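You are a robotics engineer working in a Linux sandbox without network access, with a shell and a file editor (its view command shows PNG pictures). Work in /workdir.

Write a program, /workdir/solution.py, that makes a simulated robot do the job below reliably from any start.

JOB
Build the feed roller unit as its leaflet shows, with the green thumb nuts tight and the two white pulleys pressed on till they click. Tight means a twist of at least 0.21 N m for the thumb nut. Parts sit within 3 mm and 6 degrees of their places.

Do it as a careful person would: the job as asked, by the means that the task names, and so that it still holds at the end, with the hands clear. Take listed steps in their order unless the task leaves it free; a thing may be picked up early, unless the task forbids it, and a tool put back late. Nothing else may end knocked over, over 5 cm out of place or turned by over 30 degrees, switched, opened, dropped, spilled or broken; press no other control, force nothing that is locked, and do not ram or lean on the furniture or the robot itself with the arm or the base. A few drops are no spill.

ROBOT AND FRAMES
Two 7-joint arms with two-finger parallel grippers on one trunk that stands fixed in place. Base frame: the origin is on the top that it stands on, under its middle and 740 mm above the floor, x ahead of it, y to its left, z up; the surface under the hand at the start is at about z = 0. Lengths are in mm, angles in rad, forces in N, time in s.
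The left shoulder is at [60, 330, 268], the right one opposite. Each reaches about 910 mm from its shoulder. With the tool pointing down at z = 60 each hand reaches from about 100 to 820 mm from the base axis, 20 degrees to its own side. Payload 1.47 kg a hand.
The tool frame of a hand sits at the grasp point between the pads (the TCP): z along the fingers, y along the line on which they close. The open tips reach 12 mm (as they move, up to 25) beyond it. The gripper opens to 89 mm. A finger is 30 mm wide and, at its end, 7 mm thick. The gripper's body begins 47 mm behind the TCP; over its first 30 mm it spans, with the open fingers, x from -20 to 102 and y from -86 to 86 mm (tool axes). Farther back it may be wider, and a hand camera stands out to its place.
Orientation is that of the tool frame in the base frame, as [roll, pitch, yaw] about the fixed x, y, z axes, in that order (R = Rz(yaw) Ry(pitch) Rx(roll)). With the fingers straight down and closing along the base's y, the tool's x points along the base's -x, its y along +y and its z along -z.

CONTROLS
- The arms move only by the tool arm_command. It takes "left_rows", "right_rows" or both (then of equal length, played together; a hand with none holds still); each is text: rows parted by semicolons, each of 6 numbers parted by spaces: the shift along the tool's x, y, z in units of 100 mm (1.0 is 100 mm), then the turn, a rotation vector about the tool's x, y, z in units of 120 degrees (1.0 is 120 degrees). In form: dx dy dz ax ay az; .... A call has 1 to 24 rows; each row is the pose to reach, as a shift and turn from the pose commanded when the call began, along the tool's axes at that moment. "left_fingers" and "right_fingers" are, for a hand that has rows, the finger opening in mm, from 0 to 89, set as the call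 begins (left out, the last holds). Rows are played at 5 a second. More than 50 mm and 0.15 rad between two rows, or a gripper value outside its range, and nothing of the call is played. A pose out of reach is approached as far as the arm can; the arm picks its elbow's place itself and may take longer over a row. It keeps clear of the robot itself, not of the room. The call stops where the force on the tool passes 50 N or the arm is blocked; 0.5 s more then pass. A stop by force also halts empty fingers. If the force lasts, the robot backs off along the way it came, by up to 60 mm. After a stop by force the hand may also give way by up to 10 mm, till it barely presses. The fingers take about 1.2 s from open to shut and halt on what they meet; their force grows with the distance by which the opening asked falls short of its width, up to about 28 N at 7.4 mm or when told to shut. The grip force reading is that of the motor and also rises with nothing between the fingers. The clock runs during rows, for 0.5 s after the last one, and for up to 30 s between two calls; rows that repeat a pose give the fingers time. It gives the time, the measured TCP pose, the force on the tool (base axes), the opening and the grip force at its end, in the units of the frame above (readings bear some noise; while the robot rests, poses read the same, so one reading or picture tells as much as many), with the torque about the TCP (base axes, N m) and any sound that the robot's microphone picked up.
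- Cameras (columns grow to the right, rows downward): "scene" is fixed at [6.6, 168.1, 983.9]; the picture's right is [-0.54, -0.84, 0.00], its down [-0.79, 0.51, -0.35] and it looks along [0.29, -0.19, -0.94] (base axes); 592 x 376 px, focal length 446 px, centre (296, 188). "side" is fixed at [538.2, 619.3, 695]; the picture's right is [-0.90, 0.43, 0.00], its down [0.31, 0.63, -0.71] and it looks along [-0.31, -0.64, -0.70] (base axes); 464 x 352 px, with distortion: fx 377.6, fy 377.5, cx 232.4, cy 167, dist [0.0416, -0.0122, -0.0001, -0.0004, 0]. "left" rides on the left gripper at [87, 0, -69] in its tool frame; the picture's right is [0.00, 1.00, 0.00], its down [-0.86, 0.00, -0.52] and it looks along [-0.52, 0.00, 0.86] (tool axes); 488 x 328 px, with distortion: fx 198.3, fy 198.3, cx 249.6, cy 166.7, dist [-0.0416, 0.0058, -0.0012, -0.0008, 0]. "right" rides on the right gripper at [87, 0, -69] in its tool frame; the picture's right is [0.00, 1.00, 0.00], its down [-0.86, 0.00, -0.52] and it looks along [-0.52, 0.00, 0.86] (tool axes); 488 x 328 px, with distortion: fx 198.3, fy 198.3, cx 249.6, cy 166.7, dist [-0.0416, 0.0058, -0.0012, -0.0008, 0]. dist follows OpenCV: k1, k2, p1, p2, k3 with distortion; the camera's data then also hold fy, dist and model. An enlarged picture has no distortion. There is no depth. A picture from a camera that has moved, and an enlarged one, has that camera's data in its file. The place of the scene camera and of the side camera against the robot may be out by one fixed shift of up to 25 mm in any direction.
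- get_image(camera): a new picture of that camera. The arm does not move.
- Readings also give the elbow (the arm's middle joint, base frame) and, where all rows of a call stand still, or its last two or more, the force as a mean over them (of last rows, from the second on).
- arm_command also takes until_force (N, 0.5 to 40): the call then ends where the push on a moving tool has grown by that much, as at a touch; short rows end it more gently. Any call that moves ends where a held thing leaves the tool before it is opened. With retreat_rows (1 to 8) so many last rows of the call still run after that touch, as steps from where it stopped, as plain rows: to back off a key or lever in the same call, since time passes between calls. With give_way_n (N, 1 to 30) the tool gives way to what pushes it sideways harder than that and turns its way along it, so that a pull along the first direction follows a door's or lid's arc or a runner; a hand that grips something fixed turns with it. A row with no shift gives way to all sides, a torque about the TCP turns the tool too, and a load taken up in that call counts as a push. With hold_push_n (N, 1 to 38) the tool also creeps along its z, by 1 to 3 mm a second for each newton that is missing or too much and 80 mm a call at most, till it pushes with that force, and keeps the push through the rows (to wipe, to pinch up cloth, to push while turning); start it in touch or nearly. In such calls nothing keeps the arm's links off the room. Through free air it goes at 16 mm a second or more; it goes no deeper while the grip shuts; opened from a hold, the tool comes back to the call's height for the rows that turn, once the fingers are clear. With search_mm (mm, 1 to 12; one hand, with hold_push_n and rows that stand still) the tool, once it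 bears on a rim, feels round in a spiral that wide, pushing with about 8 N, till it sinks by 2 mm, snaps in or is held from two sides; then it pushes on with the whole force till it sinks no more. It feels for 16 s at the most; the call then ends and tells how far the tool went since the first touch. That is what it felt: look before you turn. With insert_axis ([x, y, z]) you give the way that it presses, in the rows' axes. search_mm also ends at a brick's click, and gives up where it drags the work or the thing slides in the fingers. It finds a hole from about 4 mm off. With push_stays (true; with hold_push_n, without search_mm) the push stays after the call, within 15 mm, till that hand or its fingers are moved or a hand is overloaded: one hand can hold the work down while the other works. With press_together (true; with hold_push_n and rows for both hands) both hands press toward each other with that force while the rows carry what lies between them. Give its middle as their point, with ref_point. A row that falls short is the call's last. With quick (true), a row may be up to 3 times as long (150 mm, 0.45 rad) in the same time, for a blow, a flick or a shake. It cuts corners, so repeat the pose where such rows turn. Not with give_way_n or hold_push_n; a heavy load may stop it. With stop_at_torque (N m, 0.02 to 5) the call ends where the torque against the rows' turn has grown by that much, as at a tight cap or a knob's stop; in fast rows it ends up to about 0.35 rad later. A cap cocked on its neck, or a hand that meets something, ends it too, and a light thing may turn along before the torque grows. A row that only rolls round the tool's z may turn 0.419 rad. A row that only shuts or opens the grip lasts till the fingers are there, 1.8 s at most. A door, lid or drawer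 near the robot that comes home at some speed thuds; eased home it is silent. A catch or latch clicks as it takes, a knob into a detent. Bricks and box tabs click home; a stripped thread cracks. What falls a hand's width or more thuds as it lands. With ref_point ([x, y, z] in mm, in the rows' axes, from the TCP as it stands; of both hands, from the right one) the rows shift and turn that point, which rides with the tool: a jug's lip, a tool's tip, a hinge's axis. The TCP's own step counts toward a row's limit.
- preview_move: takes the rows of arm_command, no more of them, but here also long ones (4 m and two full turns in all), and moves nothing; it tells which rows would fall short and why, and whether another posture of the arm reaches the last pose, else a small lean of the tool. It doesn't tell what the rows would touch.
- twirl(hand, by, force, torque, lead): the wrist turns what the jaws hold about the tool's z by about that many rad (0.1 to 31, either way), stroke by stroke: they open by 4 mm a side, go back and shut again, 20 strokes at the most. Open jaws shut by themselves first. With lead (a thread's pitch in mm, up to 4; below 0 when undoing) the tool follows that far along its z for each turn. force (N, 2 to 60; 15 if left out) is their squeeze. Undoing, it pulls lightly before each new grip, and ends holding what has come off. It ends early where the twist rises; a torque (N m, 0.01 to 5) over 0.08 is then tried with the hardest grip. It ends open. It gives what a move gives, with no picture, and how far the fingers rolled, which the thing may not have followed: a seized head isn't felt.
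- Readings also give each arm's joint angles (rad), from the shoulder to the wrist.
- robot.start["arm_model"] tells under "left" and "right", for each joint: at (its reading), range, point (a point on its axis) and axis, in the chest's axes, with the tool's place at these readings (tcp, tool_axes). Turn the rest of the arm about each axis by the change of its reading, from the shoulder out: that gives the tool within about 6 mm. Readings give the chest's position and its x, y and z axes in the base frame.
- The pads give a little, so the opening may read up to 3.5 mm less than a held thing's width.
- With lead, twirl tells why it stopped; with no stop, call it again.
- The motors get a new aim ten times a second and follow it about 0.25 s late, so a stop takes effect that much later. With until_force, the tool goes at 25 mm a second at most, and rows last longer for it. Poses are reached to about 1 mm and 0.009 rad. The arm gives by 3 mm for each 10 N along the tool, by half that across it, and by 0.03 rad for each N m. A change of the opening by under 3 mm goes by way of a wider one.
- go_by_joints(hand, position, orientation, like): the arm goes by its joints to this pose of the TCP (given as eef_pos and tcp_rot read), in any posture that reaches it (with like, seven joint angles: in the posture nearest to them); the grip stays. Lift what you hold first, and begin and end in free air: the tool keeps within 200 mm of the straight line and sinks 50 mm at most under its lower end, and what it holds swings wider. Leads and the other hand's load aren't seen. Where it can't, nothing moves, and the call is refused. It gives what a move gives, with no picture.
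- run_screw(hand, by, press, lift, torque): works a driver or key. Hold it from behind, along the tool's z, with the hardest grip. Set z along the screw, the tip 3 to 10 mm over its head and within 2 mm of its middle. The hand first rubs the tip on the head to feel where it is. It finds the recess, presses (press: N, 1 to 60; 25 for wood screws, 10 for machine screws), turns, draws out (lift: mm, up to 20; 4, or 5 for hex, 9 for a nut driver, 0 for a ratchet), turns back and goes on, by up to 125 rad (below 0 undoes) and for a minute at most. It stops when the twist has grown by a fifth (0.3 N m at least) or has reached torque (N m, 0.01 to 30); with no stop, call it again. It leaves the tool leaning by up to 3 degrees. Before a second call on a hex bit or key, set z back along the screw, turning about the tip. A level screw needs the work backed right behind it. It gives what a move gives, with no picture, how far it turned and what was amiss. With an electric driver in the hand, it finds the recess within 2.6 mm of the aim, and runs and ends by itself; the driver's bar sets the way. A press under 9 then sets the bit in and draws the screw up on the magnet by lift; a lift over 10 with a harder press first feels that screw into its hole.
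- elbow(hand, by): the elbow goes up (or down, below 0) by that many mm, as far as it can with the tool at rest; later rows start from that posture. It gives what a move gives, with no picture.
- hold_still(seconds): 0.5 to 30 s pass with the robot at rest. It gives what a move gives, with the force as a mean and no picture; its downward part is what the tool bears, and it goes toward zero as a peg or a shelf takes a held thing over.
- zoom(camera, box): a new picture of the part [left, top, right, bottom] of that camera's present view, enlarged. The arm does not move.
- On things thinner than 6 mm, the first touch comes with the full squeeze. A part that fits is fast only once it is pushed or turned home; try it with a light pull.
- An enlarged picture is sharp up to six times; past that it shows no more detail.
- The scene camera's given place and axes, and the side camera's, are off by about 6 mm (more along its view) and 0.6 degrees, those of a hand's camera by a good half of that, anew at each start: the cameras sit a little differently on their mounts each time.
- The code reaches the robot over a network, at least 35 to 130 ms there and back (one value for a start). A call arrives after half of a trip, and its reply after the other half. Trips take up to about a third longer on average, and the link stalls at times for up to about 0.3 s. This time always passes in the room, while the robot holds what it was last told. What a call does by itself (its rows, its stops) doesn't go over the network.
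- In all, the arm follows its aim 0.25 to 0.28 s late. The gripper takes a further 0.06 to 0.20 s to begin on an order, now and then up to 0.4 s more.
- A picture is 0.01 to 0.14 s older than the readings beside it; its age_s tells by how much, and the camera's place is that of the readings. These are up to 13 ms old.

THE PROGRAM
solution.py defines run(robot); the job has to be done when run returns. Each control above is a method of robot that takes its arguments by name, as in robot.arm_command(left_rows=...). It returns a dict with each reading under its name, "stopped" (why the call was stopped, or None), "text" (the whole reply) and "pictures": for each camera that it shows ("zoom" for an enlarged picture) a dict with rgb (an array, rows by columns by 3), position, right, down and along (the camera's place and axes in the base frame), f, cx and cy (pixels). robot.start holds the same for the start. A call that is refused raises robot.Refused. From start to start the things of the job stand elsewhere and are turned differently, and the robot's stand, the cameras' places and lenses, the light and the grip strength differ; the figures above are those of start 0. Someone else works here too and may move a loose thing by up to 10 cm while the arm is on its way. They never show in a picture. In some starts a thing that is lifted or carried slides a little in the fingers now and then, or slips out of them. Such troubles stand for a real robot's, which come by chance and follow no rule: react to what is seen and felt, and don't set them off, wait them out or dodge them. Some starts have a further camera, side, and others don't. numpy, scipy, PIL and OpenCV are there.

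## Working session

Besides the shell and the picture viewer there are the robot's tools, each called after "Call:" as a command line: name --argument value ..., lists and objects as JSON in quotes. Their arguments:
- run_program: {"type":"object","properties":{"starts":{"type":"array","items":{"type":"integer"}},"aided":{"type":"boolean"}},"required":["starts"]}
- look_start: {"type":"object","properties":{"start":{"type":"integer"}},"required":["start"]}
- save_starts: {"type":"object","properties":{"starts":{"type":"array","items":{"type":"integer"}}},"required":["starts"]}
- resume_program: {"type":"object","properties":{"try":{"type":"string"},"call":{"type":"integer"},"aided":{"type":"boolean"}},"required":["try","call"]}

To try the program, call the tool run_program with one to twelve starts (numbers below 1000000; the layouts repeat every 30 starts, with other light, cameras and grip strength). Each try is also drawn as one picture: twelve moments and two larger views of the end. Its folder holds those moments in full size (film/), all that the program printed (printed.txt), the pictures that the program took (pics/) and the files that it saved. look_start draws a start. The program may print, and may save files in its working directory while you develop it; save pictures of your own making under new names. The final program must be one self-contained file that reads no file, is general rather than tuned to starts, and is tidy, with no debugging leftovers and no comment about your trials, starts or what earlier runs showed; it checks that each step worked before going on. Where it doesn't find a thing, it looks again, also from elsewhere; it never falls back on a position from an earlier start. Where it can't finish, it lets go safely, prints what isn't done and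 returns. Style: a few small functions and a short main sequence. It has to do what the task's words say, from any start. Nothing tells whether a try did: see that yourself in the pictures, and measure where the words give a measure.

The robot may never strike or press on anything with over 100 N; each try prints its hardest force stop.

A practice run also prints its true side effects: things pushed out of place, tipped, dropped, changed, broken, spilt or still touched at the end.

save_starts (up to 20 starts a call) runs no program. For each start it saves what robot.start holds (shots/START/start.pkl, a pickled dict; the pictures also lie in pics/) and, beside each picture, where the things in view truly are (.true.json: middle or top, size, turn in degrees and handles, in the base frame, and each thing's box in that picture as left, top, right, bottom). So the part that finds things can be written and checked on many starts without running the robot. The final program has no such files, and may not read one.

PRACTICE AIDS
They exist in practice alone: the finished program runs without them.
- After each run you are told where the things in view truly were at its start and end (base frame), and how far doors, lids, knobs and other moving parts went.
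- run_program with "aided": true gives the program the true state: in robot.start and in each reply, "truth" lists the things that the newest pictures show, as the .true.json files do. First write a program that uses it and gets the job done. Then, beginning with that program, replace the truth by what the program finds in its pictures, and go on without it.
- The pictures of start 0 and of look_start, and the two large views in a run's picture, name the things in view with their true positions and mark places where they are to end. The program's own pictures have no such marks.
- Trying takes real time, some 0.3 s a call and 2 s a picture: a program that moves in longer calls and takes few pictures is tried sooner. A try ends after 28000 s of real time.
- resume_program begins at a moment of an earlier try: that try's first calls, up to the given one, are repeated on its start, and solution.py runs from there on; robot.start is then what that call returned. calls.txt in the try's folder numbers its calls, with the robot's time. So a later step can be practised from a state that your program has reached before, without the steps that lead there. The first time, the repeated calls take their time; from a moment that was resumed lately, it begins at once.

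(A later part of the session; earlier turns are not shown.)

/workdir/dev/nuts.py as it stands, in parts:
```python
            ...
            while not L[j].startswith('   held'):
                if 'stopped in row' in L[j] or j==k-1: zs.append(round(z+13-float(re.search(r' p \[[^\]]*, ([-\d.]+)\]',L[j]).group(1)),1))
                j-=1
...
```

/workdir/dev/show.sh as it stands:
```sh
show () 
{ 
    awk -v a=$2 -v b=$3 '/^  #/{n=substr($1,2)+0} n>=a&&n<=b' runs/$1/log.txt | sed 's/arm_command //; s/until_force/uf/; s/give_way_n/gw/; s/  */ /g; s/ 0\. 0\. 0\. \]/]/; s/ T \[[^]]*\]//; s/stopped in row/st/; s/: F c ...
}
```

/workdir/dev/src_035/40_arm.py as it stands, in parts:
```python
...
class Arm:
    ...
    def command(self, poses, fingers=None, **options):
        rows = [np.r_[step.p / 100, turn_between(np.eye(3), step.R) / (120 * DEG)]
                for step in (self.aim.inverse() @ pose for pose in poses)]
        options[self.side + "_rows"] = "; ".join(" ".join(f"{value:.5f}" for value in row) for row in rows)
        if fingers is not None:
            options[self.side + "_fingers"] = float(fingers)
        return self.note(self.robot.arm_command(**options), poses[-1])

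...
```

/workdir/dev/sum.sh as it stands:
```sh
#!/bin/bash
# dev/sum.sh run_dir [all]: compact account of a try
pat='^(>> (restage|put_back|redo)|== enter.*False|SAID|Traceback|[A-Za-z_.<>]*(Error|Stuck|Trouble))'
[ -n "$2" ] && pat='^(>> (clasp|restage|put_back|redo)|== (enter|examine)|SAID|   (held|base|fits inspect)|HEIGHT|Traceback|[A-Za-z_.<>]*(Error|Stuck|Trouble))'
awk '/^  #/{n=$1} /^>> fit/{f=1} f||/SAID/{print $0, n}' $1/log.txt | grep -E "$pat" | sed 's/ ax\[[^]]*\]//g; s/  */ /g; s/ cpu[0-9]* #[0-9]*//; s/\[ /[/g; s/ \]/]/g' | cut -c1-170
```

Call:
run_program --starts '[93,95,103,61,60,72,96,98,99,105,111,112]'

```text
start 93: the program crashed; ended at 3010 s after 1534 calls; force stops 0; side effects: none; picture: runs/037_start93/film.png
truly, at the start (base frame, mm): bronze bush middle [79.0, 77.0, 9.0], turned -96.0 degrees; roller shaft middle [331.0, 252.0, 75.0], turned 90.0 degrees; feed roller middle [244.0, 473.0, 11.0], turned 54.0 degrees; feed roller middle [115.0, 156.0, 11.0], turned -66.0 degrees; short sleeve middle [312.0, 466.0, 15.0], turned 45.0 degrees; long pillar middle [331.0, 364.0, 52.0], turned 90.0 degrees; bronze bush middle [120.0, 82.0, 9.0], turned 7.0 degrees; bronze bush middle [385.0, -106.0, 11.0], turned 90.0 degrees; roller shaft middle [353.0, -28.0, 75.0], turned 86.0 degrees; feed roller middle [297.0, -100.0, 19.0], turned 56.0 degrees; feed roller middle [266.0, 129.0, 15.0], turned -79.0 degrees; short sleeve middle [-11.0, 171.0, 15.0], turned -78.0 degrees; long pillar middle [346.0, -139.0, 52.0], turned 86.0 degrees; bronze bush middle [262.0, -191.0, 9.0], turned -99.0 degrees; top plate middle [320.0, 108.0, 5.0], turned -76.0 degrees; thumb nut middle [220.0, 404.0, 15.0], turned 177.0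 degrees
truly, at the end (base frame, mm): bronze bush middle [211.0, 93.0, 16.0], turned 128.0 degrees; roller shaft middle [211.0, 93.0, 73.0], turned 43.0 degrees; feed roller middle [211.0, 93.0, 36.0], turned -42.0 degrees; feed roller middle [212.0, 127.0, 88.0], turned -24.0 degrees; short sleeve middle [211.0, 93.0, 62.0], turned -94.0 degrees; long pillar middle [211.0, 44.0, 60.0], turned 0.0 degrees; bronze bush middle [211.0, 127.0, 16.0], turned -145.0 degrees; bronze bush middle [212.0, 127.0, 114.0], turned 5.0 degrees; roller shaft middle [212.0, 127.0, 73.0], turned 140.0 degrees; feed roller middle [211.0, 127.0, 36.0], turned -16.0 degrees; feed roller middle [211.0, 93.0, 88.0], turned -107.0 degrees; short sleeve middle [212.0, 127.0, 62.0], turned -98.0 degrees; long pillar middle [211.0, 176.0, 60.0], turned 164.0 degrees; bronze bush middle [212.0, 93.0, 114.0], turned 76.0 degrees; top plate middle [212.0, 110.0, 109.0], turned -90.0 degrees; thumb nut middle [212.0, 176.0, 122.0], turned 47.0 degrees
the thumb nut was dropped on purpose
the thumb nut is not on the unit
the bronze bush was dropped on purpose
the bronze bush is not on the unit
the pulley was dropped on purpose
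the pulley is not on the unit
Given up: the pulley does not go home. Not fitted: pulley
done 18 calls 1534 clock 3009.5 real 3690 cpu 297
Traceback (most recent call last):
  File "solution.py", line 1880, in run
    if '_PRACTICE' in globals(): raise RuntimeError('practice build, not for delivery')
                                 ^^^^^^^^^^^^^^^^^^^^^^^^^^^^^^^^^^^^^^^^^^^^^^^^^^^^^^
RuntimeError: practice build, not for delivery

start 95: the program crashed; ended at 1772 s after 948 calls; force stops 0; side effects: none; picture: runs/037_start95/film.png
truly, at the start (base frame, mm): bronze bush middle [72.0, 586.0, 9.0], turned -154.0 degrees; roller shaft middle [381.0, 552.0, 75.0], turned 90.0 degrees; feed roller middle [57.0, 448.0, 11.0], turned 127.0 degrees; feed roller middle [433.0, 622.0, 11.0], turned 53.0 degrees; short sleeve middle [350.0, 327.0, 15.0], turned -92.0 degrees; long pillar middle [381.0, 664.0, 52.0], turned 90.0 degrees; bronze bush middle [266.0, 615.0, 17.0], turned -5.0 degrees; bronze bush middle [439.0, 273.0, 9.0], turned -124.0 degrees; roller shaft middle [378.0, 264.0, 75.0], turned 85.0 degrees; feed roller middle [434.0, 355.0, 11.0], turned -159.0 degrees; feed roller middle [157.0, 440.0, 11.0], turned 6.0 degrees; short sleeve middle [515.0, 94.0, 15.0], turned 19.0 degrees; long pillar middle [369.0, 152.0, 52.0], turned 85.0 degrees; bronze bush middle [176.0, 99.0, 9.0], turned 33.0 degrees; top plate middle [366.0, 426.0, 5.0], turned -91.0 degrees; thumb nut middle [279.0, 693.0, 9.0], turned 71.0 degrees
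truly, at the end (base frame, mm): bronze bush middle [72.0, 586.0, 9.0], turned -154.0 degrees; roller shaft middle [262.0, 393.0, 73.0], turned -48.0 degrees; feed roller middle [262.0, 427.0, 88.0], turned 81.0 degrees; feed roller middle [261.0, 427.0, 36.0], turned -19.0 degrees; short sleeve middle [261.0, 427.0, 62.0], turned -3.0 degrees; long pillar middle [261.0, 344.0, 60.0], turned 120.0 degrees; bronze bush middle [261.0, 427.0, 16.0], turned 169.0 degrees; bronze bush middle [439.0, 273.0, 9.0], turned -124.0 degrees; roller shaft middle [261.0, 427.0, 73.0], turned -4.0 degrees; feed roller middle [262.0, 393.0, 36.0], turned 15.0 degrees; feed roller middle [261.0, 393.0, 88.0], turned -54.0 degrees; short sleeve middle [261.0, 393.0, 62.0], turned -165.0 degrees; long pillar middle [261.0, 476.0, 60.0], turned 163.0 degrees; top plate middle [261.0, 410.0, 109.0], turned -90.0 degrees; thumb nut middle [261.0, 476.0, 122.0], turned -57.0 degrees; toothed pulley middle [38.0, 634.0, 7.0], turned 47.0 degrees
the bronze bush is not in the fingers
the thumb nut was dropped on purpose
the thumb nut is not on the unit
Given up: no thumb nut is to be found. Not fitted: thumb nut, bronze bush, bronze bush, pulley, pulley
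done 14 calls 948 clock 1771.8 real 1927 cpu 166
Traceback (most recent call last):
  File "solution.py", line 1880, in run
    if '_PRACTICE' in globals(): raise RuntimeError('practice build, not for delivery')
                                 ^^^^^^^^^^^^^^^^^^^^^^^^^^^^^^^^^^^^^^^^^^^^^^^^^^^^^^
RuntimeError: practice build, not for delivery

start 103: the program crashed; ended at 3261 s after 1750 calls; force stops 0; side effects: none; picture: runs/037_start103/film.png
truly, at the start (base frame, mm): bronze bush middle [443.0, 529.0, 9.0], turned 69.0 degrees; roller shaft middle [382.0, 652.0, 75.0], turned 90.0 degrees; feed roller middle [92.0, 782.0, 11.0], turned -95.0 degrees; feed roller middle [231.0, 753.0, 19.0], turned -93.0 degrees; short sleeve middle [442.0, 727.0, 15.0], turned -107.0 degrees; long pillar middle [382.0, 764.0, 52.0], turned 90.0 degrees; bronze bush middle [338.0, 840.0, 9.0], turned 56.0 degrees; bronze bush middle [147.0, 571.0, 9.0], turned 80.0 degrees; roller shaft middle [356.0, 362.0, 75.0], turned 85.0 degrees; feed roller middle [299.0, 298.0, 19.0], turned 53.0 degrees; feed roller middle [196.0, 161.0, 11.0], turned -49.0 degrees; short sleeve middle [171.0, 457.0, 15.0], turned 100.0 degrees; long pillar middle [346.0, 250.0, 52.0], turned 85.0 degrees; bronze bush middle [385.0, 300.0, 11.0], turned -94.0 degrees; top plate middle [392.0, 535.0, 5.0], turned -90.0 degrees; thumb nut middle [123.0, 632.0, 8.0], turned 147.0 degrees
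truly, at the end (base frame, mm): bronze bush middle [261.0, 493.0, 16.0], turned 160.0 degrees; roller shaft middle [260.0, 527.0, 73.0], turned 173.0 degrees; feed roller middle [260.0, 527.0, 88.0], turned 23.0 degrees; feed roller middle [260.0, 527.0, 36.0], turned -61.0 degrees; short sleeve middle [260.0, 527.0, 62.0], turned 173.0 degrees; long pillar middle [260.0, 576.0, 60.0], turned 97.0 degrees; bronze bush middle [260.0, 493.0, 114.0], turned 75.0 degrees; bronze bush middle [260.0, 527.0, 16.0], turned 48.0 degrees; roller shaft middle [260.0, 493.0, 73.0], turned 91.0 degrees; feed roller middle [260.0, 493.0, 36.0], turned -5.0 degrees; feed roller middle [261.0, 493.0, 88.0], turned 113.0 degrees; short sleeve middle [260.0, 493.0, 62.0], turned -74.0 degrees; long pillar middle [261.0, 444.0, 60.0], turned 91.0 degrees; bronze bush middle [260.0, 528.0, 114.0], turned -109.0 degrees; top plate middle [260.0, 510.0, 109.0], turned -90.0 degrees; thumb nut middle [260.0, 576.0, 122.0], turned 61.0 degrees
the bronze bush slipped out of the fingers
the bronze bush is not on the unit
the feed roller is not where it was
the feed roller slipped out of the fingers
the feed roller is not on the unit
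the thumb nut was dropped on purpose
the thumb nut is not on the unit
the thumb nut slipped out of the fingers
the bronze bush was dropped on purpose
the left arm cannot get over the bronze bush
the pulley was dropped on purpose
the pulley is not on the unit
the pulley slipped out of the fingers
there is no way to take the pulley
RuntimeError: time cap
done 18 calls 1751 clock 3261.3 real 3901 cpu 407
Traceback (most recent call last):
  File "solution.py", line 1880, in run
    if '_PRACTICE' in globals(): raise RuntimeError('practice build, not for delivery')
                                 ^^^^^^^^^^^^^^^^^^^^^^^^^^^^^^^^^^^^^^^^^^^^^^^^^^^^^^
RuntimeError: practice build, not for delivery

start 61: the program crashed; ended at 3206 s after 1590 calls; force stops 1, the hardest at 61 N; side effects: none; picture: runs/037_start61/film.png
truly, at the start (base frame, mm): bronze bush middle [430.0, -38.0, 9.0], turned -167.0 degrees; roller shaft middle [382.0, -48.0, 75.0], turned 90.0 degrees; feed roller middle [60.0, -131.0, 11.0], turned -117.0 degrees; feed roller middle [390.0, 132.0, 11.0], turned -121.0 degrees; short sleeve middle [114.0, 45.0, 15.0], turned -80.0 degrees; long pillar middle [381.0, 64.0, 52.0], turned 90.0 degrees; bronze bush middle [188.0, -139.0, 9.0], turned -41.0 degrees; bronze bush middle [488.0, -449.0, 9.0], turned 38.0 degrees; roller shaft middle [382.0, -332.0, 75.0], turned 90.0 degrees; feed roller middle [345.0, -202.0, 11.0], turned 49.0 degrees; feed roller middle [160.0, -224.0, 11.0], turned 136.0 degrees; short sleeve middle [316.0, -341.0, 23.0], turned -103.0 degrees; long pillar middle [382.0, -444.0, 52.0], turned 90.0 degrees; bronze bush middle [367.0, -290.0, 9.0], turned -126.0 degrees; top plate middle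 [382.0, -190.0, 5.0], turned -90.0 degrees; thumb nut middle [391.0, -97.0, 10.0], turned -92.0 degrees
truly, at the end (base frame, mm): bronze bush middle [151.0, -1701.0, 11.0], turned 166.0 degrees; roller shaft middle [261.0, -207.0, 73.0], turned 34.0 degrees; feed roller middle [261.0, -173.0, 88.0], turned -74.0 degrees; feed roller middle [261.0, -173.0, 36.0], turned -153.0 degrees; short sleeve middle [261.0, -207.0, 62.0], turned 135.0 degrees; long pillar middle [261.0, -124.0, 60.0], turned -60.0 degrees; bronze bush middle [261.0, -173.0, 16.0], turned 104.0 degrees; bronze bush middle [262.0, -207.0, 16.0], turned 52.0 degrees; roller shaft middle [261.0, -173.0, 73.0], turned -5.0 degrees; feed roller middle [261.0, -207.0, 36.0], turned -5.0 degrees; feed roller middle [261.0, -207.0, 88.0], turned 125.0 degrees; short sleeve middle [261.0, -173.0, 62.0], turned 17.0 degrees; long pillar middle [262.0, -256.0, 60.0], turned -72.0 degrees; bronze bush middle [262.0, -173.0, 114.0], turned -142.0 degrees; top plate middle [262.0, -190.0, 109.0], turned -90.0 degrees; thumb nut middle [262.0, -256.0, 122.0], turned -49.0 degrees
the bronze bush slipped out of the fingers
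the bronze bush is not on the unit
the thumb nut was dropped on purpose
the thumb nut is not on the unit
the thumb nut is not in the fingers
the thumb nut slipped out of the fingers
the bronze bush was dropped on purpose
RuntimeError: time cap
done 16 calls 1591 clock 3206.1 real 3901 cpu 382
Traceback (most recent call last):
  File "solution.py", line 1880, in run
    if '_PRACTICE' in globals(): raise RuntimeError('practice build, not for delivery')
                                 ^^^^^^^^^^^^^^^^^^^^^^^^^^^^^^^^^^^^^^^^^^^^^^^^^^^^^^
RuntimeError: practice build, not for delivery

start 60: the program crashed; ended at 2997 s after 1566 calls; force stops 0; side effects: none; picture: runs/037_start60/film.png
truly, at the start (base frame, mm): bronze bush middle [297.0, 302.0, 17.0], turned -136.0 degrees; roller shaft middle [362.0, 215.0, 75.0], turned 97.0 degrees; feed roller middle [90.0, -76.0, 11.0], turned 118.0 degrees; feed roller middle [425.0, 296.0, 11.0], turned -56.0 degrees; short sleeve middle [169.0, 11.0, 15.0], turned -66.0 degrees; long pillar middle [349.0, 326.0, 52.0], turned 97.0 degrees; bronze bush middle [499.0, 297.0, 9.0], turned 177.0 degrees; bronze bush middle [446.0, -189.0, 9.0], turned -150.0 degrees; roller shaft middle [382.0, -132.0, 75.0], turned 90.0 degrees; feed roller middle [119.0, -155.0, 11.0], turned 10.0 degrees; feed roller middle [368.0, -182.0, 19.0], turned -15.0 degrees; short sleeve middle [337.0, -1.0, 15.0], turned -16.0 degrees; long pillar middle [382.0, -244.0, 52.0], turned 90.0 degrees; bronze bush middle [61.0, -157.0, 9.0], turned -7.0 degrees; top plate middle [417.0, 1.0, 5.0], turned -75.0 degrees; thumb nut middle [142.0, 60.0, 8.0], turned -105.0 degrees
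truly, at the end (base frame, mm): bronze bush middle [261.0, 28.0, 16.0], turned -58.0 degrees; roller shaft middle [261.0, -6.0, 73.0], turned 11.0 degrees; feed roller middle [261.0, -6.0, 36.0], turned 109.0 degrees; feed roller middle [261.0, 28.0, 88.0], turned -159.0 degrees; short sleeve middle [260.0, 28.0, 62.0], turned -106.0 degrees; long pillar middle [260.0, 77.0, 60.0], turned -75.0 degrees; bronze bush middle [261.0, -7.0, 114.0], turned 105.0 degrees; bronze bush middle [261.0, -6.0, 16.0], turned -73.0 degrees; roller shaft middle [260.0, 28.0, 73.0], turned 25.0 degrees; feed roller middle [261.0, -6.0, 88.0], turned -129.0 degrees; feed roller middle [261.0, 27.0, 36.0], turned -40.0 degrees; short sleeve middle [261.0, -6.0, 62.0], turned -104.0 degrees; long pillar middle [261.0, -55.0, 60.0], turned 24.0 degrees; bronze bush middle [260.0, 28.0, 114.0], turned 133.0 degrees; top plate middle [260.0, 11.0, 109.0], turned -90.0 degrees; thumb nut middle [260.0, 77.0, 122.0], turned 81.0 degrees
the thumb nut was dropped on purpose
the thumb nut is not on the unit
the bronze bush was dropped on purpose
the bronze bush is not on the unit
the pulley was dropped on purpose
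the pulley is not on the unit
Given up: the pulley does not go home. Not fitted: pulley
done 18 calls 1566 clock 2996.9 real 3798 cpu 352
Traceback (most recent call last):
  File "solution.py", line 1880, in run
    if '_PRACTICE' in globals(): raise RuntimeError('practice build, not for delivery')
                                 ^^^^^^^^^^^^^^^^^^^^^^^^^^^^^^^^^^^^^^^^^^^^^^^^^^^^^^
RuntimeError: practice build, not for delivery

start 72: the program crashed; ended at 2817 s after 1548 calls; force stops 0; side effects: none; picture: runs/037_start72/film.png
truly, at the start (base frame, mm): bronze bush middle [409.0, 258.0, 9.0], turned -168.0 degrees; roller shaft middle [369.0, 88.0, 75.0], turned 88.0 degrees; feed roller middle [132.0, 130.0, 11.0], turned 76.0 degrees; feed roller middle [202.0, 340.0, 11.0], turned 135.0 degrees; short sleeve middle [81.0, 50.0, 15.0], turned 76.0 degrees; long pillar middle [374.0, 200.0, 52.0], turned 88.0 degrees; bronze bush middle [439.0, -7.0, 9.0], turned -140.0 degrees; bronze bush middle [93.0, -142.0, 9.0], turned 39.0 degrees; roller shaft middle [382.0, -182.0, 75.0], turned 90.0 degrees; feed roller middle [186.0, -192.0, 19.0], turned -12.0 degrees; feed roller middle [430.0, -78.0, 11.0], turned -101.0 degrees; short sleeve middle [342.0, -338.0, 15.0], turned -159.0 degrees; long pillar middle [382.0, -294.0, 52.0], turned 90.0 degrees; bronze bush middle [85.0, -68.0, 9.0], turned -148.0 degrees; top plate middle [352.0, -40.0, 5.0], turned -93.0 degrees; thumb nut middle [342.0, -39.0, 18.0], turned -74.0 degrees
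truly, at the end (base frame, mm): bronze bush middle [262.0, -57.0, 114.0], turned 34.0 degrees; roller shaft middle [262.0, -57.0, 73.0], turned 54.0 degrees; feed roller middle [262.0, -57.0, 36.0], turned 139.0 degrees; feed roller middle [261.0, -57.0, 88.0], turned 155.0 degrees; short sleeve middle [262.0, -57.0, 62.0], turned 133.0 degrees; long pillar middle [262.0, 26.0, 60.0], turned 34.0 degrees; bronze bush middle [261.0, -23.0, 16.0], turned -124.0 degrees; bronze bush middle [262.0, -23.0, 114.0], turned 92.0 degrees; roller shaft middle [262.0, -23.0, 73.0], turned 12.0 degrees; feed roller middle [261.0, -23.0, 88.0], turned -127.0 degrees; feed roller middle [261.0, -23.0, 36.0], turned 80.0 degrees; short sleeve middle [261.0, -23.0, 62.0], turned -118.0 degrees; long pillar middle [261.0, -106.0, 60.0], turned -133.0 degrees; bronze bush middle [261.0, -57.0, 16.0], turned -164.0 degrees; top plate middle [261.0, -40.0, 109.0], turned -90.0 degrees; thumb nut middle [261.0, -106.0, 122.0], turned 47.0 degrees
the thumb nut slipped out of the fingers
the thumb nut was dropped on purpose
the thumb nut is not on the unit
the bronze bush was dropped on purpose
the bronze bush is not on the unit
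the left arm cannot get over the bronze bush
the bronze bush slipped out of the fingers
the pulley was dropped on purpose
the pulley is not on the unit
done 19 calls 1548 clock 2816.8 real 3349 cpu 263
Traceback (most recent call last):
  File "solution.py", line 1880, in run
    if '_PRACTICE' in globals(): raise RuntimeError('practice build, not for delivery')
                                 ^^^^^^^^^^^^^^^^^^^^^^^^^^^^^^^^^^^^^^^^^^^^^^^^^^^^^^
RuntimeError: practice build, not for delivery

start 96: the program crashed; ended at 3303 s after 1788 calls; force stops 0; side effects: none; picture: runs/037_start96/film.png
truly, at the start (base frame, mm): bronze bush middle [438.0, -7.0, 9.0], turned -23.0 degrees; roller shaft middle [381.0, 52.0, 75.0], turned 90.0 degrees; feed roller middle [171.0, 228.0, 11.0], turned 69.0 degrees; feed roller middle [87.0, 188.0, 11.0], turned -172.0 degrees; short sleeve middle [432.0, -159.0, 15.0], turned -76.0 degrees; long pillar middle [381.0, 164.0, 52.0], turned 90.0 degrees; bronze bush middle [332.0, -84.0, 9.0], turned 124.0 degrees; bronze bush middle [149.0, -108.0, 9.0], turned 130.0 degrees; roller shaft middle [382.0, -232.0, 75.0], turned 90.0 degrees; feed roller middle [303.0, -278.0, 19.0], turned -176.0 degrees; feed roller middle [447.0, -302.0, 11.0], turned 144.0 degrees; short sleeve middle [149.0, -401.0, 15.0], turned -73.0 degrees; long pillar middle [382.0, -344.0, 52.0], turned 90.0 degrees; bronze bush middle [126.0, -209.0, 9.0], turned 2.0 degrees; top plate middle [382.0, -90.0, 5.0], turned -90.0 degrees; thumb nut middle [113.0, 72.0, 8.0], turned 43.0 degrees
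truly, at the end (base frame, mm): bronze bush middle [261.0, -107.0, 16.0], turned 51.0 degrees; roller shaft middle [261.0, -73.0, 73.0], turned -48.0 degrees; feed roller middle [262.0, -106.0, 88.0], turned -60.0 degrees; feed roller middle [261.0, -73.0, 88.0], turned -170.0 degrees; short sleeve middle [261.0, -73.0, 62.0], turned -71.0 degrees; long pillar middle [261.0, -24.0, 60.0], turned 24.0 degrees; bronze bush middle [261.0, -107.0, 114.0], turned 79.0 degrees; bronze bush middle [261.0, -73.0, 16.0], turned -19.0 degrees; roller shaft middle [261.0, -107.0, 73.0], turned 24.0 degrees; feed roller middle [261.0, -106.0, 36.0], turned 165.0 degrees; feed roller middle [261.0, -73.0, 36.0], turned -131.0 degrees; short sleeve middle [262.0, -106.0, 62.0], turned -53.0 degrees; long pillar middle [262.0, -156.0, 60.0], turned -144.0 degrees; bronze bush middle [261.0, -73.0, 114.0], turned 64.0 degrees; top plate middle [261.0, -90.0, 109.0], turned -90.0 degrees; thumb nut middle [261.0, -156.0, 122.0], turned -14.0 degrees
the feed roller is not where it was
the left arm cannot get over the feed roller
the thumb nut was dropped on purpose
the thumb nut is not on the unit
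the thumb nut is not in the fingers
the bronze bush was dropped on purpose
the bronze bush is not on the unit
the pulley was dropped on purpose
the pulley is not on the unit
there is no way to take the pulley
RuntimeError: time cap
done 18 calls 1789 clock 3303.3 real 3901 cpu 454
Traceback (most recent call last):
  File "solution.py", line 1880, in run
    if '_PRACTICE' in globals(): raise RuntimeError('practice build, not for delivery')
                                 ^^^^^^^^^^^^^^^^^^^^^^^^^^^^^^^^^^^^^^^^^^^^^^^^^^^^^^
RuntimeError: practice build, not for delivery

start 98: the program crashed; ended at 2868 s after 1591 calls; force stops 0; side effects: none; picture: runs/037_start98/film.png
truly, at the start (base frame, mm): bronze bush middle [95.0, 232.0, 9.0], turned 78.0 degrees; roller shaft middle [381.0, 152.0, 75.0], turned 90.0 degrees; feed roller middle [98.0, 35.0, 11.0], turned -67.0 degrees; feed roller middle [403.0, 340.0, 11.0], turned -128.0 degrees; short sleeve middle [388.0, 98.0, 9.0], turned 17.0 degrees; long pillar middle [381.0, 264.0, 52.0], turned 90.0 degrees; bronze bush middle [371.0, 216.0, 17.0], turned -25.0 degrees; bronze bush middle [321.0, -263.0, 11.0], turned 1.0 degrees; roller shaft middle [372.0, -117.0, 75.0], turned 91.0 degrees; feed roller middle [432.0, -160.0, 11.0], turned 12.0 degrees; feed roller middle [123.0, -196.0, 11.0], turned -177.0 degrees; short sleeve middle [364.0, -50.0, 15.0], turned 1.0 degrees; long pillar middle [375.0, -229.0, 52.0], turned 91.0 degrees; bronze bush middle [249.0, -184.0, 17.0], turned 153.0 degrees; top plate middle [426.0, 8.0, 5.0], turned -91.0 degrees; thumb nut middle [487.0, 312.0, 8.0], turned -146.0 degrees
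truly, at the end (base frame, mm): bronze bush middle [262.0, -7.0, 16.0], turned 168.0 degrees; roller shaft middle [261.0, 27.0, 73.0], turned 151.0 degrees; feed roller middle [261.0, 27.0, 36.0], turned 18.0 degrees; feed roller middle [261.0, 27.0, 88.0], turned 95.0 degrees; short sleeve middle [262.0, -7.0, 62.0], turned -137.0 degrees; long pillar middle [262.0, -56.0, 60.0], turned 47.0 degrees; bronze bush middle [261.0, -7.0, 114.0], turned -32.0 degrees; bronze bush middle [262.0, 27.0, 114.0], turned 62.0 degrees; roller shaft middle [262.0, -7.0, 73.0], turned 169.0 degrees; feed roller middle [262.0, -7.0, 36.0], turned 58.0 degrees; feed roller middle [262.0, -7.0, 88.0], turned 41.0 degrees; short sleeve middle [261.0, 27.0, 62.0], turned 51.0 degrees; long pillar middle [262.0, 76.0, 60.0], turned 84.0 degrees; bronze bush middle [262.0, 27.0, 16.0], turned 83.0 degrees; top plate middle [261.0, 10.0, 109.0], turned -90.0 degrees; thumb nut middle [262.0, -56.0, 122.0], turned -29.0 degrees
the bronze bush slipped out of the fingers
the thumb nut was dropped on purpose
the thumb nut is not on the unit
the thumb nut slipped out of the fingers
the bronze bush was dropped on purpose
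the bronze bush is not on the unit
the pulley was dropped on purpose
the pulley is not on the unit
done 19 calls 1591 clock 2867.6 real 3456 cpu 321
Traceback (most recent call last):
  File "solution.py", line 1880, in run
    if '_PRACTICE' in globals(): raise RuntimeError('practice build, not for delivery')
                                 ^^^^^^^^^^^^^^^^^^^^^^^^^^^^^^^^^^^^^^^^^^^^^^^^^^^^^^
RuntimeError: practice build, not for delivery

start 99: the program crashed; ended at 2853 s after 1543 calls; force stops 0; side effects: none; picture: runs/037_start99/film.png
truly, at the start (base frame, mm): bronze bush middle [221.0, 438.0, 17.0], turned -45.0 degrees; roller shaft middle [328.0, 316.0, 75.0], turned 92.0 degrees; feed roller middle [343.0, 491.0, 11.0], turned 127.0 degrees; feed roller middle [53.0, 430.0, 11.0], turned -91.0 degrees; short sleeve middle [368.0, 228.0, 15.0], turned 116.0 degrees; long pillar middle [325.0, 428.0, 52.0], turned 92.0 degrees; bronze bush middle [113.0, 155.0, 9.0], turned 27.0 degrees; bronze bush middle [275.0, 266.0, 10.0], turned -118.0 degrees; roller shaft middle [266.0, 30.0, 75.0], turned 99.0 degrees; feed roller middle [295.0, 128.0, 21.0], turned 124.0 degrees; feed roller middle [430.0, -114.0, 11.0], turned 164.0 degrees; short sleeve middle [360.0, 114.0, 15.0], turned 75.0 degrees; long pillar middle [283.0, -81.0, 52.0], turned 99.0 degrees; bronze bush middle [60.0, 84.0, 9.0], turned -132.0 degrees; top plate middle [309.0, 172.0, 5.0], turned -88.0 degrees; thumb nut middle [42.0, 202.0, 8.0], turned -28.0 degrees
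truly, at the end (base frame, mm): bronze bush middle [212.0, 143.0, 114.0], turned -100.0 degrees; roller shaft middle [212.0, 143.0, 73.0], turned 5.0 degrees; feed roller middle [212.0, 178.0, 88.0], turned -23.0 degrees; feed roller middle [212.0, 143.0, 88.0], turned 41.0 degrees; short sleeve middle [212.0, 178.0, 62.0], turned 25.0 degrees; long pillar middle [212.0, 226.0, 60.0], turned 2.0 degrees; bronze bush middle [212.0, 144.0, 16.0], turned 153.0 degrees; bronze bush middle [212.0, 177.0, 114.0], turned 117.0 degrees; roller shaft middle [212.0, 178.0, 73.0], turned 92.0 degrees; feed roller middle [212.0, 178.0, 36.0], turned -155.0 degrees; feed roller middle [211.0, 144.0, 36.0], turned -120.0 degrees; short sleeve middle [212.0, 143.0, 62.0], turned 55.0 degrees; long pillar middle [212.0, 94.0, 60.0], turned 116.0 degrees; top plate middle [212.0, 160.0, 109.0], turned -90.0 degrees; thumb nut middle [212.0, 226.0, 122.0], turned 7.0 degrees; toothed pulley middle [212.0, 178.0, 131.0], turned -157.0 degrees
the bronze bush is not where it was
the thumb nut was dropped on purpose
the thumb nut is not on the unit
the bronze bush was dropped on purpose
the bronze bush is not on the unit
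the pulley was dropped on purpose
the pulley is not on the unit
Given up: the pulley does not go home. Not fitted: pulley
done 18 calls 1543 clock 2852.6 real 3557 cpu 288
Traceback (most recent call last):
  File "solution.py", line 1880, in run
    if '_PRACTICE' in globals(): raise RuntimeError('practice build, not for delivery')
                                 ^^^^^^^^^^^^^^^^^^^^^^^^^^^^^^^^^^^^^^^^^^^^^^^^^^^^^^
RuntimeError: practice build, not for delivery

start 105: the program crashed; ended at 2448 s after 1295 calls; force stops 1, the hardest at 50 N; side effects: none; picture: runs/037_start105/film.png
truly, at the start (base frame, mm): bronze bush middle [338.0, 81.0, 9.0], turned -146.0 degrees; roller shaft middle [382.0, 152.0, 75.0], turned 90.0 degrees; feed roller middle [501.0, 241.0, 11.0], turned -62.0 degrees; feed roller middle [157.0, 87.0, 11.0], turned 55.0 degrees; short sleeve middle [163.0, 240.0, 9.0], turned 95.0 degrees; long pillar middle [382.0, 264.0, 52.0], turned 90.0 degrees; bronze bush middle [325.0, 267.0, 17.0], turned -39.0 degrees; bronze bush middle [362.0, -83.0, 9.0], turned -86.0 degrees; roller shaft middle [382.0, -132.0, 75.0], turned 90.0 degrees; feed roller middle [159.0, -83.0, 11.0], turned 179.0 degrees; feed roller middle [148.0, -165.0, 11.0], turned -146.0 degrees; short sleeve middle [335.0, -24.0, 15.0], turned 115.0 degrees; long pillar middle [382.0, -244.0, 52.0], turned 90.0 degrees; bronze bush middle [103.0, -223.0, 9.0], turned 156.0 degrees; top plate middle [409.0, 23.0, 5.0], turned -107.0 degrees; thumb nut middle [265.0, 357.0, 8.0], turned -128.0 degrees
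truly, at the end (base frame, mm): bronze bush middle [262.0, -7.0, 16.0], turned 127.0 degrees; roller shaft middle [262.0, -7.0, 73.0], turned 18.0 degrees; feed roller middle [261.0, 27.0, 88.0], turned 111.0 degrees; feed roller middle [261.0, 27.0, 36.0], turned 54.0 degrees; short sleeve middle [262.0, -7.0, 62.0], turned -122.0 degrees; long pillar middle [261.0, 76.0, 60.0], turned -48.0 degrees; bronze bush middle [261.0, 27.0, 16.0], turned -180.0 degrees; bronze bush middle [262.0, -7.0, 114.0], turned -162.0 degrees; roller shaft middle [261.0, 27.0, 73.0], turned -77.0 degrees; feed roller middle [262.0, -7.0, 36.0], turned 137.0 degrees; feed roller middle [262.0, -7.0, 88.0], turned 91.0 degrees; short sleeve middle [261.0, 27.0, 62.0], turned -36.0 degrees; long pillar middle [262.0, -56.0, 60.0], turned -23.0 degrees; bronze bush middle [262.0, 27.0, 114.0], turned -138.0 degrees; top plate middle [262.0, 10.0, 109.0], turned 90.0 degrees; thumb nut middle [262.0, -56.0, 122.0], turned 82.0 degrees
the thumb nut was dropped on purpose
the thumb nut is not on the unit
the bronze bush was dropped on purpose
the bronze bush is not on the unit
the pulley was dropped on purpose
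the pulley is not on the unit
Given up: the pulley does not go home. Not fitted: pulley, pulley
done 17 calls 1295 clock 2448.3 real 2914 cpu 218
Traceback (most recent call last):
  File "solution.py", line 1880, in run
    if '_PRACTICE' in globals(): raise RuntimeError('practice build, not for delivery')
                                 ^^^^^^^^^^^^^^^^^^^^^^^^^^^^^^^^^^^^^^^^^^^^^^^^^^^^^^
RuntimeError: practice build, not for delivery

start 111: the program crashed; ended at 3321 s after 1584 calls; force stops 0; side effects: none; picture: runs/037_start111/film.png
truly, at the start (base frame, mm): bronze bush middle [123.0, 64.0, 9.0], turned 0.0 degrees; roller shaft middle [381.0, 152.0, 75.0], turned 90.0 degrees; feed roller middle [76.0, 210.0, 11.0], turned 178.0 degrees; feed roller middle [439.0, 93.0, 11.0], turned -11.0 degrees; short sleeve middle [100.0, 121.0, 15.0], turned 114.0 degrees; long pillar middle [381.0, 264.0, 52.0], turned 90.0 degrees; bronze bush middle [400.0, 57.0, 10.0], turned -79.0 degrees; bronze bush middle [319.0, -252.0, 17.0], turned -92.0 degrees; roller shaft middle [379.0, -172.0, 75.0], turned 87.0 degrees; feed roller middle [451.0, -42.0, 11.0], turned 89.0 degrees; feed roller middle [113.0, -224.0, 11.0], turned 118.0 degrees; short sleeve middle [164.0, 41.0, 15.0], turned 138.0 degrees; long pillar middle [372.0, -283.0, 52.0], turned 87.0 degrees; bronze bush middle [125.0, -142.0, 9.0], turned -154.0 degrees; top plate middle [362.0, -27.0, 5.0], turned -91.0 degrees; thumb nut middle [349.0, 211.0, 16.0], turned 34.0 degrees
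truly, at the end (base frame, mm): bronze bush middle [261.0, -7.0, 16.0], turned -67.0 degrees; roller shaft middle [261.0, -7.0, 73.0], turned -24.0 degrees; feed roller middle [261.0, -7.0, 88.0], turned -88.0 degrees; feed roller middle [261.0, 27.0, 36.0], turned 39.0 degrees; short sleeve middle [261.0, 27.0, 62.0], turned -180.0 degrees; long pillar middle [261.0, 76.0, 60.0], turned 48.0 degrees; bronze bush middle [381.0, -71.0, 9.0], turned -15.0 degrees; bronze bush middle [261.0, 27.0, 16.0], turned 47.0 degrees; roller shaft middle [261.0, 27.0, 73.0], turned 45.0 degrees; feed roller middle [261.0, -7.0, 36.0], turned -180.0 degrees; feed roller middle [261.0, 27.0, 88.0], turned 20.0 degrees; short sleeve middle [261.0, -7.0, 62.0], turned 75.0 degrees; long pillar middle [262.0, -56.0, 60.0], turned -135.0 degrees; bronze bush middle [18.0, -3.0, 10.0], turned 72.0 degrees; top plate middle [261.0, 10.0, 109.0], turned -90.0 degrees; thumb nut middle [261.0, 76.0, 122.0], turned -96.0 degrees
the thumb nut was dropped on purpose
the thumb nut is not on the unit
the bronze bush was dropped on purpose
the bronze bush is not on the unit
RuntimeError: time cap
done 15 calls 1585 clock 3320.4 real 3905 cpu 512
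Traceback (most recent call last):
  File "solution.py", line 1880, in run
    if '_PRACTICE' in globals(): raise RuntimeError('practice build, not for delivery')
                                 ^^^^^^^^^^^^^^^^^^^^^^^^^^^^^^^^^^^^^^^^^^^^^^^^^^^^^^
RuntimeError: practice build, not for delivery

start 112: the program crashed; ended at 2224 s after 1192 calls; force stops 0; side effects: none; picture: runs/037_start112/film.png
truly, at the start (base frame, mm): bronze bush middle [179.0, 35.0, 9.0], turned -169.0 degrees; roller shaft middle [381.0, 152.0, 75.0], turned 90.0 degrees; feed roller middle [157.0, 86.0, 11.0], turned -95.0 degrees; feed roller middle [491.0, 357.0, 11.0], turned 85.0 degrees; short sleeve middle [112.0, 22.0, 15.0], turned 147.0 degrees; long pillar middle [381.0, 264.0, 52.0], turned 90.0 degrees; bronze bush middle [343.0, 334.0, 9.0], turned 175.0 degrees; bronze bush middle [120.0, -52.0, 9.0], turned -144.0 degrees; roller shaft middle [382.0, -132.0, 75.0], turned 90.0 degrees; feed roller middle [446.0, -281.0, 11.0], turned -63.0 degrees; feed roller middle [89.0, -153.0, 11.0], turned -18.0 degrees; short sleeve middle [184.0, -305.0, 15.0], turned -159.0 degrees; long pillar middle [382.0, -244.0, 52.0], turned 90.0 degrees; bronze bush middle [263.0, -135.0, 17.0], turned 26.0 degrees; top plate middle [69.0, 141.0, 5.0], turned 115.0 degrees; thumb nut middle [417.0, 15.0, 8.0], turned 71.0 degrees
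truly, at the end (base frame, mm): bronze bush middle [262.0, 27.0, 114.0], turned -103.0 degrees; roller shaft middle [262.0, -7.0, 73.0], turned 18.0 degrees; feed roller middle [261.0, 27.0, 36.0], turned -156.0 degrees; feed roller middle [261.0, -6.0, 36.0], turned -69.0 degrees; short sleeve middle [261.0, 27.0, 62.0], turned 10.0 degrees; long pillar middle [262.0, 76.0, 60.0], turned 37.0 degrees; bronze bush middle [262.0, -7.0, 114.0], turned -15.0 degrees; bronze bush middle [261.0, -7.0, 16.0], turned 113.0 degrees; roller shaft middle [262.0, 27.0, 73.0], turned 83.0 degrees; feed roller middle [261.0, 27.0, 88.0], turned 40.0 degrees; feed roller middle [262.0, -6.0, 88.0], turned -73.0 degrees; short sleeve middle [261.0, -6.0, 62.0], turned -72.0 degrees; long pillar middle [262.0, -56.0, 60.0], turned 13.0 degrees; bronze bush middle [261.0, 27.0, 16.0], turned 32.0 degrees; top plate middle [262.0, 10.0, 109.0], turned -90.0 degrees; thumb nut middle [261.0, -56.0, 122.0], turned -7.0 degrees
the thumb nut was dropped on purpose
the thumb nut is not on the unit
the bronze bush was dropped on purpose
the bronze bush is not on the unit
the pulley was dropped on purpose
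the pulley is not on the unit
done 19 calls 1192 clock 2224.3 real 2550 cpu 172
Traceback (most recent call last):
  File "solution.py", line 1880, in run
    if '_PRACTICE' in globals(): raise RuntimeError('practice build, not for delivery')
                                 ^^^^^^^^^^^^^^^^^^^^^^^^^^^^^^^^^^^^^^^^^^^^^^^^^^^^^^
RuntimeError: practice build, not for delivery
```

```bash
cd /workdir; cp dev/final_035.py solution.py; for s in 93 60 99 105; do echo "--- $s"; dev/sum.sh runs/037_start$s all | grep -v "base\|held\|HEIGHT" | tac | sed '/injected drop/q' | tac | cut -c1-150 | head -12; done
```

```text
--- 93
SAID injected drop pulley False [25. -34. 0.] #1347
SAID the pulley was dropped on purpose #1349
 fits inspect pulley [211.9 92.6 129.3] t0/-175 s0.45 #1369
SAID the pulley is not on the unit #1369
== examine pulley [56.9 -179.8 6.2] t0/60 s0.91 -> None #1378
== examine pulley [309.3 141.8 11.] t0/0 s0.34 -> pulley [304.8 144.8 11.2] t90/135 s0.58 #1396
>> restage pulley [304.8 144.8 11.2] t90/135 s0.58 #1396
== examine pulley [340. 69.6 7.] t0/-32 s1.00 -> pulley [340.1 69.2 6.4] t0/153 s0.90 #1421
== enter left [211.2 90.9 153.8] 14.00 -> True #1436
 fits inspect pulley [212.4 92.5 129.4] t0/16 s0.79 #1447
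>> redo pulley [212.4 92.5 129.4] t0/16 s0.79 pulley -17.00 #1447
 fits inspect pulley [212.4 92.4 129.4] t0/-60 s0.79 #1465
--- 60
SAID injected drop pulley False [-8. 34. 0.] #1409
SAID the pulley was dropped on purpose #1411
 fits inspect pulley [261.6 -6.7 130.8] t1/-0 s0.43 #1431
SAID the pulley is not on the unit #1431
== examine pulley [446.5 -121.7 6.6] t0/147 s0.89 -> None #1441
== examine pulley [127.5 33.3 17.] t90/105 s0.35 -> pulley [118.6 24.7 6.9] t0/79 s0.90 #1454
== enter left [260.7 -4.7 152.7] 14.00 -> True #1469
 fits inspect pulley [259.7 -5.8 129.4] t1/5 s0.82 #1479
>> redo pulley [259.7 -5.8 129.4] t0/58 s0.81 pulley -17.00 #1479
 fits inspect pulley [259.3 -6. 128.6] t1/-88 s0.78 #1497
>> redo pulley [259.3 -6. 128.6] t1/-88 s0.78 pulley -17.00 #1497
 fits inspect pulley [259.1 -6.1 129.1] t1/-92 s0.81 #1515
--- 99
SAID injected drop pulley False [-13. 34. 0.] #1358
SAID the pulley was dropped on purpose #1360
 fits inspect pulley [211.7 142.8 128.8] t1/-180 s0.42 #1380
SAID the pulley is not on the unit #1380
== examine pulley [359.8 57.9 7.2] t0/50 s0.89 -> None #1391
== examine pulley [178.5 144.6 22.6] t0/0 s0.71 -> pulley [179.5 144.1 22.2] t0/144 s0.80 #1406
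>> restage pulley [179.5 144.1 22.2] t0/144 s0.80 #1406
== examine pulley [360. 60.8 7.] t0/-84 s1.00 -> pulley [360.1 60.9 7.3] t0/-72 s0.89 #1429
== enter right [211.5 143.8 153.2] 14.00 -> True #1444
 fits inspect pulley [211.4 144.4 130.1] t1/91 s0.70 #1454
>> redo pulley [211.4 144.4 130.1] t1/91 s0.70 pulley -17.00 #1454
 fits inspect pulley [213. 142.2 130.1] t1/0 s0.72 #1474
--- 105
SAID injected drop pulley True [51. -8. 0.] #1107
SAID the pulley was dropped on purpose #1109
 fits inspect pulley [262. 25.8 130.4] t0/141 s0.44 #1129
SAID the pulley is not on the unit #1129
== examine pulley [250.4 227. 14.5] t0/-135 s0.89 -> None #1139
== examine pulley [275.9 48.5 125.8] t90/120 s0.39 -> pulley [276. 47.9 125.7] t90/123 s0.63 #1153
>> restage pulley [276. 47.9 125.7] t90/123 s0.63 #1153
== examine pulley [380. 50.9 7.] t0/56 s1.00 -> pulley [376.7 50. 7.3] t0/152 s0.91 #1180
== enter right [261.9 27.2 154.2] 14.00 -> True #1196
 fits inspect pulley [261.9 26.5 130.2] t1/175 s0.77 #1206
>> redo pulley [261.9 26.5 130.2] t1/175 s0.77 pulley 17.00 #1206
 fits inspect pulley [260.9 27.6 130.2] t0/-99 s0.79 #1226
```

```bash
cd /workdir; grep -h "until_force=30" runs/037_start*/log.txt | sed 's/arm_command //; s/_rows=[0-9]*:\[[^]]*\]//; s/until_force=30 -> t[0-9]*//; s/ T \[[^]]*\]//; s/stopped in row/st/; s/: F changed by as much[^{]*//' | cut -c1-170 | awk 'NR<=45'; grep -h -o "'heard': '[^']*'" runs/03*/log.txt | sort | uniq -c
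```

```text
  #1403 until_force=30 left -> t2632 p [261.1, 529.0, 150.6] F [-5.4, -2.6, 20.6] w 24.1 28.1  {'heard': 'snap'}
  #1197 until_force=30 right -> t2311 p [261.1, 29.4, 148.9] F [0.3, -0.2, -0.6] w 24.3 28.1 st 9: F passed its limit at 50 N (the readings are from after the stop); the 
  #1217 until_force=30 left -> t2341 p [261.6, 26.3, 152.2] F [-5.3, 4.4, 20.7] w 24.0 27.9  
  #1235 until_force=30 left -> t2365 p [262.3, 26.2, 150.3] F [-8.3, 8.4, 25.2] w 24.0 27.0  
  #1253 until_force=30 left -> t2389 p [261.8, 27.5, 152.1] F [-6.1, 8.5, 24.7] w 24.1 28.0  
  #1271 until_force=30 left -> t2413 p [262.4, 26.5, 152.5] F [-5.1, 8.7, 24.9] w 23.7 27.4  
  #1289 until_force=30 left -> t2437 p [262.1, 26.6, 151.6] F [-5.9, 8.6, 25.2] w 24.1 27.9  
  #1050 until_force=30 right -> t2009 p [262.3, 28.1, 152.3] F [-5.1, -7.9, 21.0] w 24.1 24.2  {'heard': 'snap'}
  #1181 until_force=30 left -> t2209 p [262.3, -9.5, 150.2] F [-4.9, 3.4, 15.5] w 23.9 24.1  {'heard': 'snap'}
  #1387 until_force=30 right -> t2747 p [261.0, 29.9, 151.1] F [-4.2, -6.6, 16.3] w 25.8 28.4  {'heard': 'snap'}
  #1470 until_force=30 left -> t2871 p [261.6, -6.9, 150.5] F [-3.9, 2.8, 16.3] w 23.8 27.8  
  #1488 until_force=30 left -> t2894 p [260.8, -6.9, 151.8] F [-3.2, 7.2, 19.9] w 23.8 28.1  
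  #1506 until_force=30 left -> t2918 p [260.1, -7.2, 151.3] F [-1.3, 8.2, 22.1] w 23.6 27.7  
  #1524 until_force=30 left -> t2942 p [260.1, -7.2, 152.5] F [-1.8, 8.6, 20.7] w 24.2 27.7  
  #1542 until_force=30 left -> t2964 p [260.6, -7.2, 151.4] F [-2.3, 7.6, 20.0] w 24.1 28.0  
  #1560 until_force=30 left -> t2986 p [260.8, -6.8, 151.3] F [-3.7, 9.1, 23.1] w 24.1 27.9  
  #1401 until_force=30 right -> t2595 p [262.1, -21.6, 154.2] F [-5.1, -4.9, 22.1] w 24.0 27.8  {'heard': 'snap'}
  #1537 until_force=30 right -> t2801 p [262.0, -55.8, 150.5] F [-4.4, -1.6, 15.6] w 24.0 27.5  {'heard': 'snap'}
  #1323 until_force=30 right -> t2680 p [211.4, 129.7, 151.1] F [-1.9, -2.2, 15.5] w 24.3 23.6  {'heard': 'snap'}
  #1437 until_force=30 left -> t2876 p [211.9, 88.9, 149.5] F [-2.8, 2.4, 13.5] w 23.8 24.4  
  #1456 until_force=30 left -> t2901 p [212.4, 90.8, 149.9] F [-9.1, 6.5, 20.3] w 23.9 24.1  
  #1474 until_force=30 left -> t2926 p [212.3, 90.6, 149.2] F [-7.5, 5.1, 20.9] w 24.2 23.6  
  #1492 until_force=30 left -> t2950 p [213.2, 89.5, 147.5] F [-7.6, 4.6, 16.0] w 23.9 23.8  
  #1510 until_force=30 left -> t2974 p [212.3, 90.0, 149.4] F [-6.8, 7.6, 22.3] w 23.8 23.5  
  #1528 until_force=30 left -> t2998 p [212.7, 89.7, 149.2] F [-8.0, 5.8, 19.1] w 24.1 23.6  
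  #1361 until_force=30 right -> t2511 p [261.8, -71.6, 149.7] F [-4.8, -3.0, 16.3] w 26.2 22.4  {'heard': 'snap'}
  #1447 until_force=30 right -> t2641 p [261.7, 27.4, 154.1] F [-3.1, -3.7, 17.1] w 26.1 28.6  {'heard': 'snap'}
  #1580 until_force=30 left -> t2852 p [261.5, -9.9, 151.3] F [-3.1, 5.5, 17.3] w 26.1 27.4  {'heard': 'snap'}
  #1257 until_force=30 left -> t2396 p [212.7, 177.8, 150.4] F [-9.2, 4.8, 21.9] w 24.0 27.9  {'heard': 'snap'}
  #1445 until_force=30 right -> t2721 p [212.0, 146.5, 151.2] F [-0.3, -3.2, 17.0] w 25.4 27.8  
  #1465 until_force=30 left -> t2750 p [213.1, 141.7, 149.9] F [-9.2, 3.6, 19.3] w 24.2 28.1  
  #1483 until_force=30 left -> t2773 p [213.2, 141.1, 151.5] F [-11.5, 6.6, 23.4] w 24.1 27.9  
  #1501 until_force=30 left -> t2796 p [213.5, 141.1, 150.1] F [-9.2, 5.1, 21.7] w 24.0 28.2  
  #1519 until_force=30 left -> t2819 p [213.2, 140.9, 150.2] F [-9.1, 7.4, 21.3] w 24.1 27.9  
  #1537 until_force=30 left -> t2841 p [213.5, 141.0, 150.9] F [-10.8, 6.1, 23.8] w 23.9 27.7  
     76 'heard': 'snap'
    126 'heard': 'thud'
      1 'heard': 'thud, thud'
```

```bash
cd /workdir; . dev/show.sh; show 037_start93 1433 1438; echo; show 037_start105 1193 1198;  grep "#1197 " runs/037_start105/log.txt | cut -c150-700; for s in 93 60 99 105; do grep -n snap runs/037_start$s/log.txt | cut -c1-30; done; echo; for r in 02 030 031 032 033 034 036; do echo $r $(grep -h "until_force=30" runs/$r*/log.txt | wc -l) $(grep -h "until_force=30" runs/$r*/log.txt | grep -c snap); done
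```

```text
 #1433 zoom camera=left box=[166 153 333 265]
 fits in_hand [pulley [215.3 94.6 164.7] t0/-44 s0.37 | pulley [213.5 92.9 164.3] t4/-89 s0.81]
 held [-1.26 -0. 23.95] -> [-0.43 -1.13 -0. ] [-0. -0.04 0. ]
 #1434 uf=8 left_rows=1:[ 0.41 1.14 13. 0. 0.04 -0. ] -> t2871 p [210.9, 91.2, 176.0] F [-0.2, 0.5, -0.1] w 25.6 24.1 
 #1435 uf=5 gw=1.5 left_rows=1:[ 0.29 -0.31 0.] -> t2872 p [210.9, 91.2, 176.0] F [0.9, 1.2, -0.3] w 25.6 24.0 
 #1436 uf=5 gw=1.5 left_rows=6:[-0.01 0. 17.16] -> t2874 p [211.2, 90.8, 158.2] F [-0.5, -0.1, -0.8] w 25.6 24.1 
== enter left [211.2 90.9 153.8] ax[ 0. -0. -57.3] 14.00 -> True cpu0 #1436
 #1437 uf=30 left_rows=8:[-0.01 0. 15.84] -> t2876 p [211.9, 88.9, 149.5] F [-2.8, 2.4, 13.5] w 23.8 24.4 
 #1438 left_rows=1:[0. 0. 0. 0. 0. 0.] left_fingers=32.8 -> t2878 p [211.8, 89.1, 149.7] F [0.7, -0.8, -0.7] w 32.3 0.0 

 #1193 uf=8 right_rows=1:[ 1.96 -0.2 13. -0. -0.01 -0. ] -> t2301 p [261.7, 26.4, 174.9] F [-0.3, 0.3, 0.1] w 25.0 28.2 
 #1194 uf=5 gw=1.5 right_rows=1:[ 0.8 0.17 -0.] -> t2302 p [261.6, 27.4, 174.3] F [0.3, 0.4, -0.6] w 25.0 27.6 
 #1195 uf=5 gw=1.5 right_rows=6:[ 0. -0. 15.09] -> t2304 p [262.2, 27.8, 167.3] F [0.2, 0.0, -0.5] w 25.0 27.7 st 6
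 #1196 uf=13 gw=1 right_rows=21:[0.02 0.01 9.] -> t2308 p [261.9, 27.7, 159.1] F [0.7, -0.4, -0.6] w 25.0 27.8 
== enter right [261.9 27.2 154.2] ax[ 0. -0. -57.3] 14.00 -> True cpu0 #1196
 #1197 uf=30 right_rows=9:[ 0.03 0.01 16.09] -> t2311 p [261.1, 29.4, 148.9] F [0.3, -0.2, -0.6] w 24.3 28.1 st 9: F passed its limit at 50 N (the readings are from after
 #1198 right_rows=1:[0. 0. 0. 0. 0. 0.] right_fingers=33.3 -> t2312 p [261.2, 29.1, 148.8] F [1.1, 0.6, -0.2] w 32.9 0.1 
02, -0.03] w 24.3 28.1 stopped in row 9: F passed its limit at 50 N (the readings are from after the stop); the commanded pose is now {'stopped in row 9 (right hand)': 'the force on the tool passed its limit at 50 N (the readings are from after the stop); the commanded pose is now the measured one'}
1915:  #1323 arm_command until
1952:  #1387 arm_command until
1822:  #1257 arm_command until

02 33 33
030 22 22
031 22 22
032 0 0
033 12 12
034 0 0
036 9 9
```

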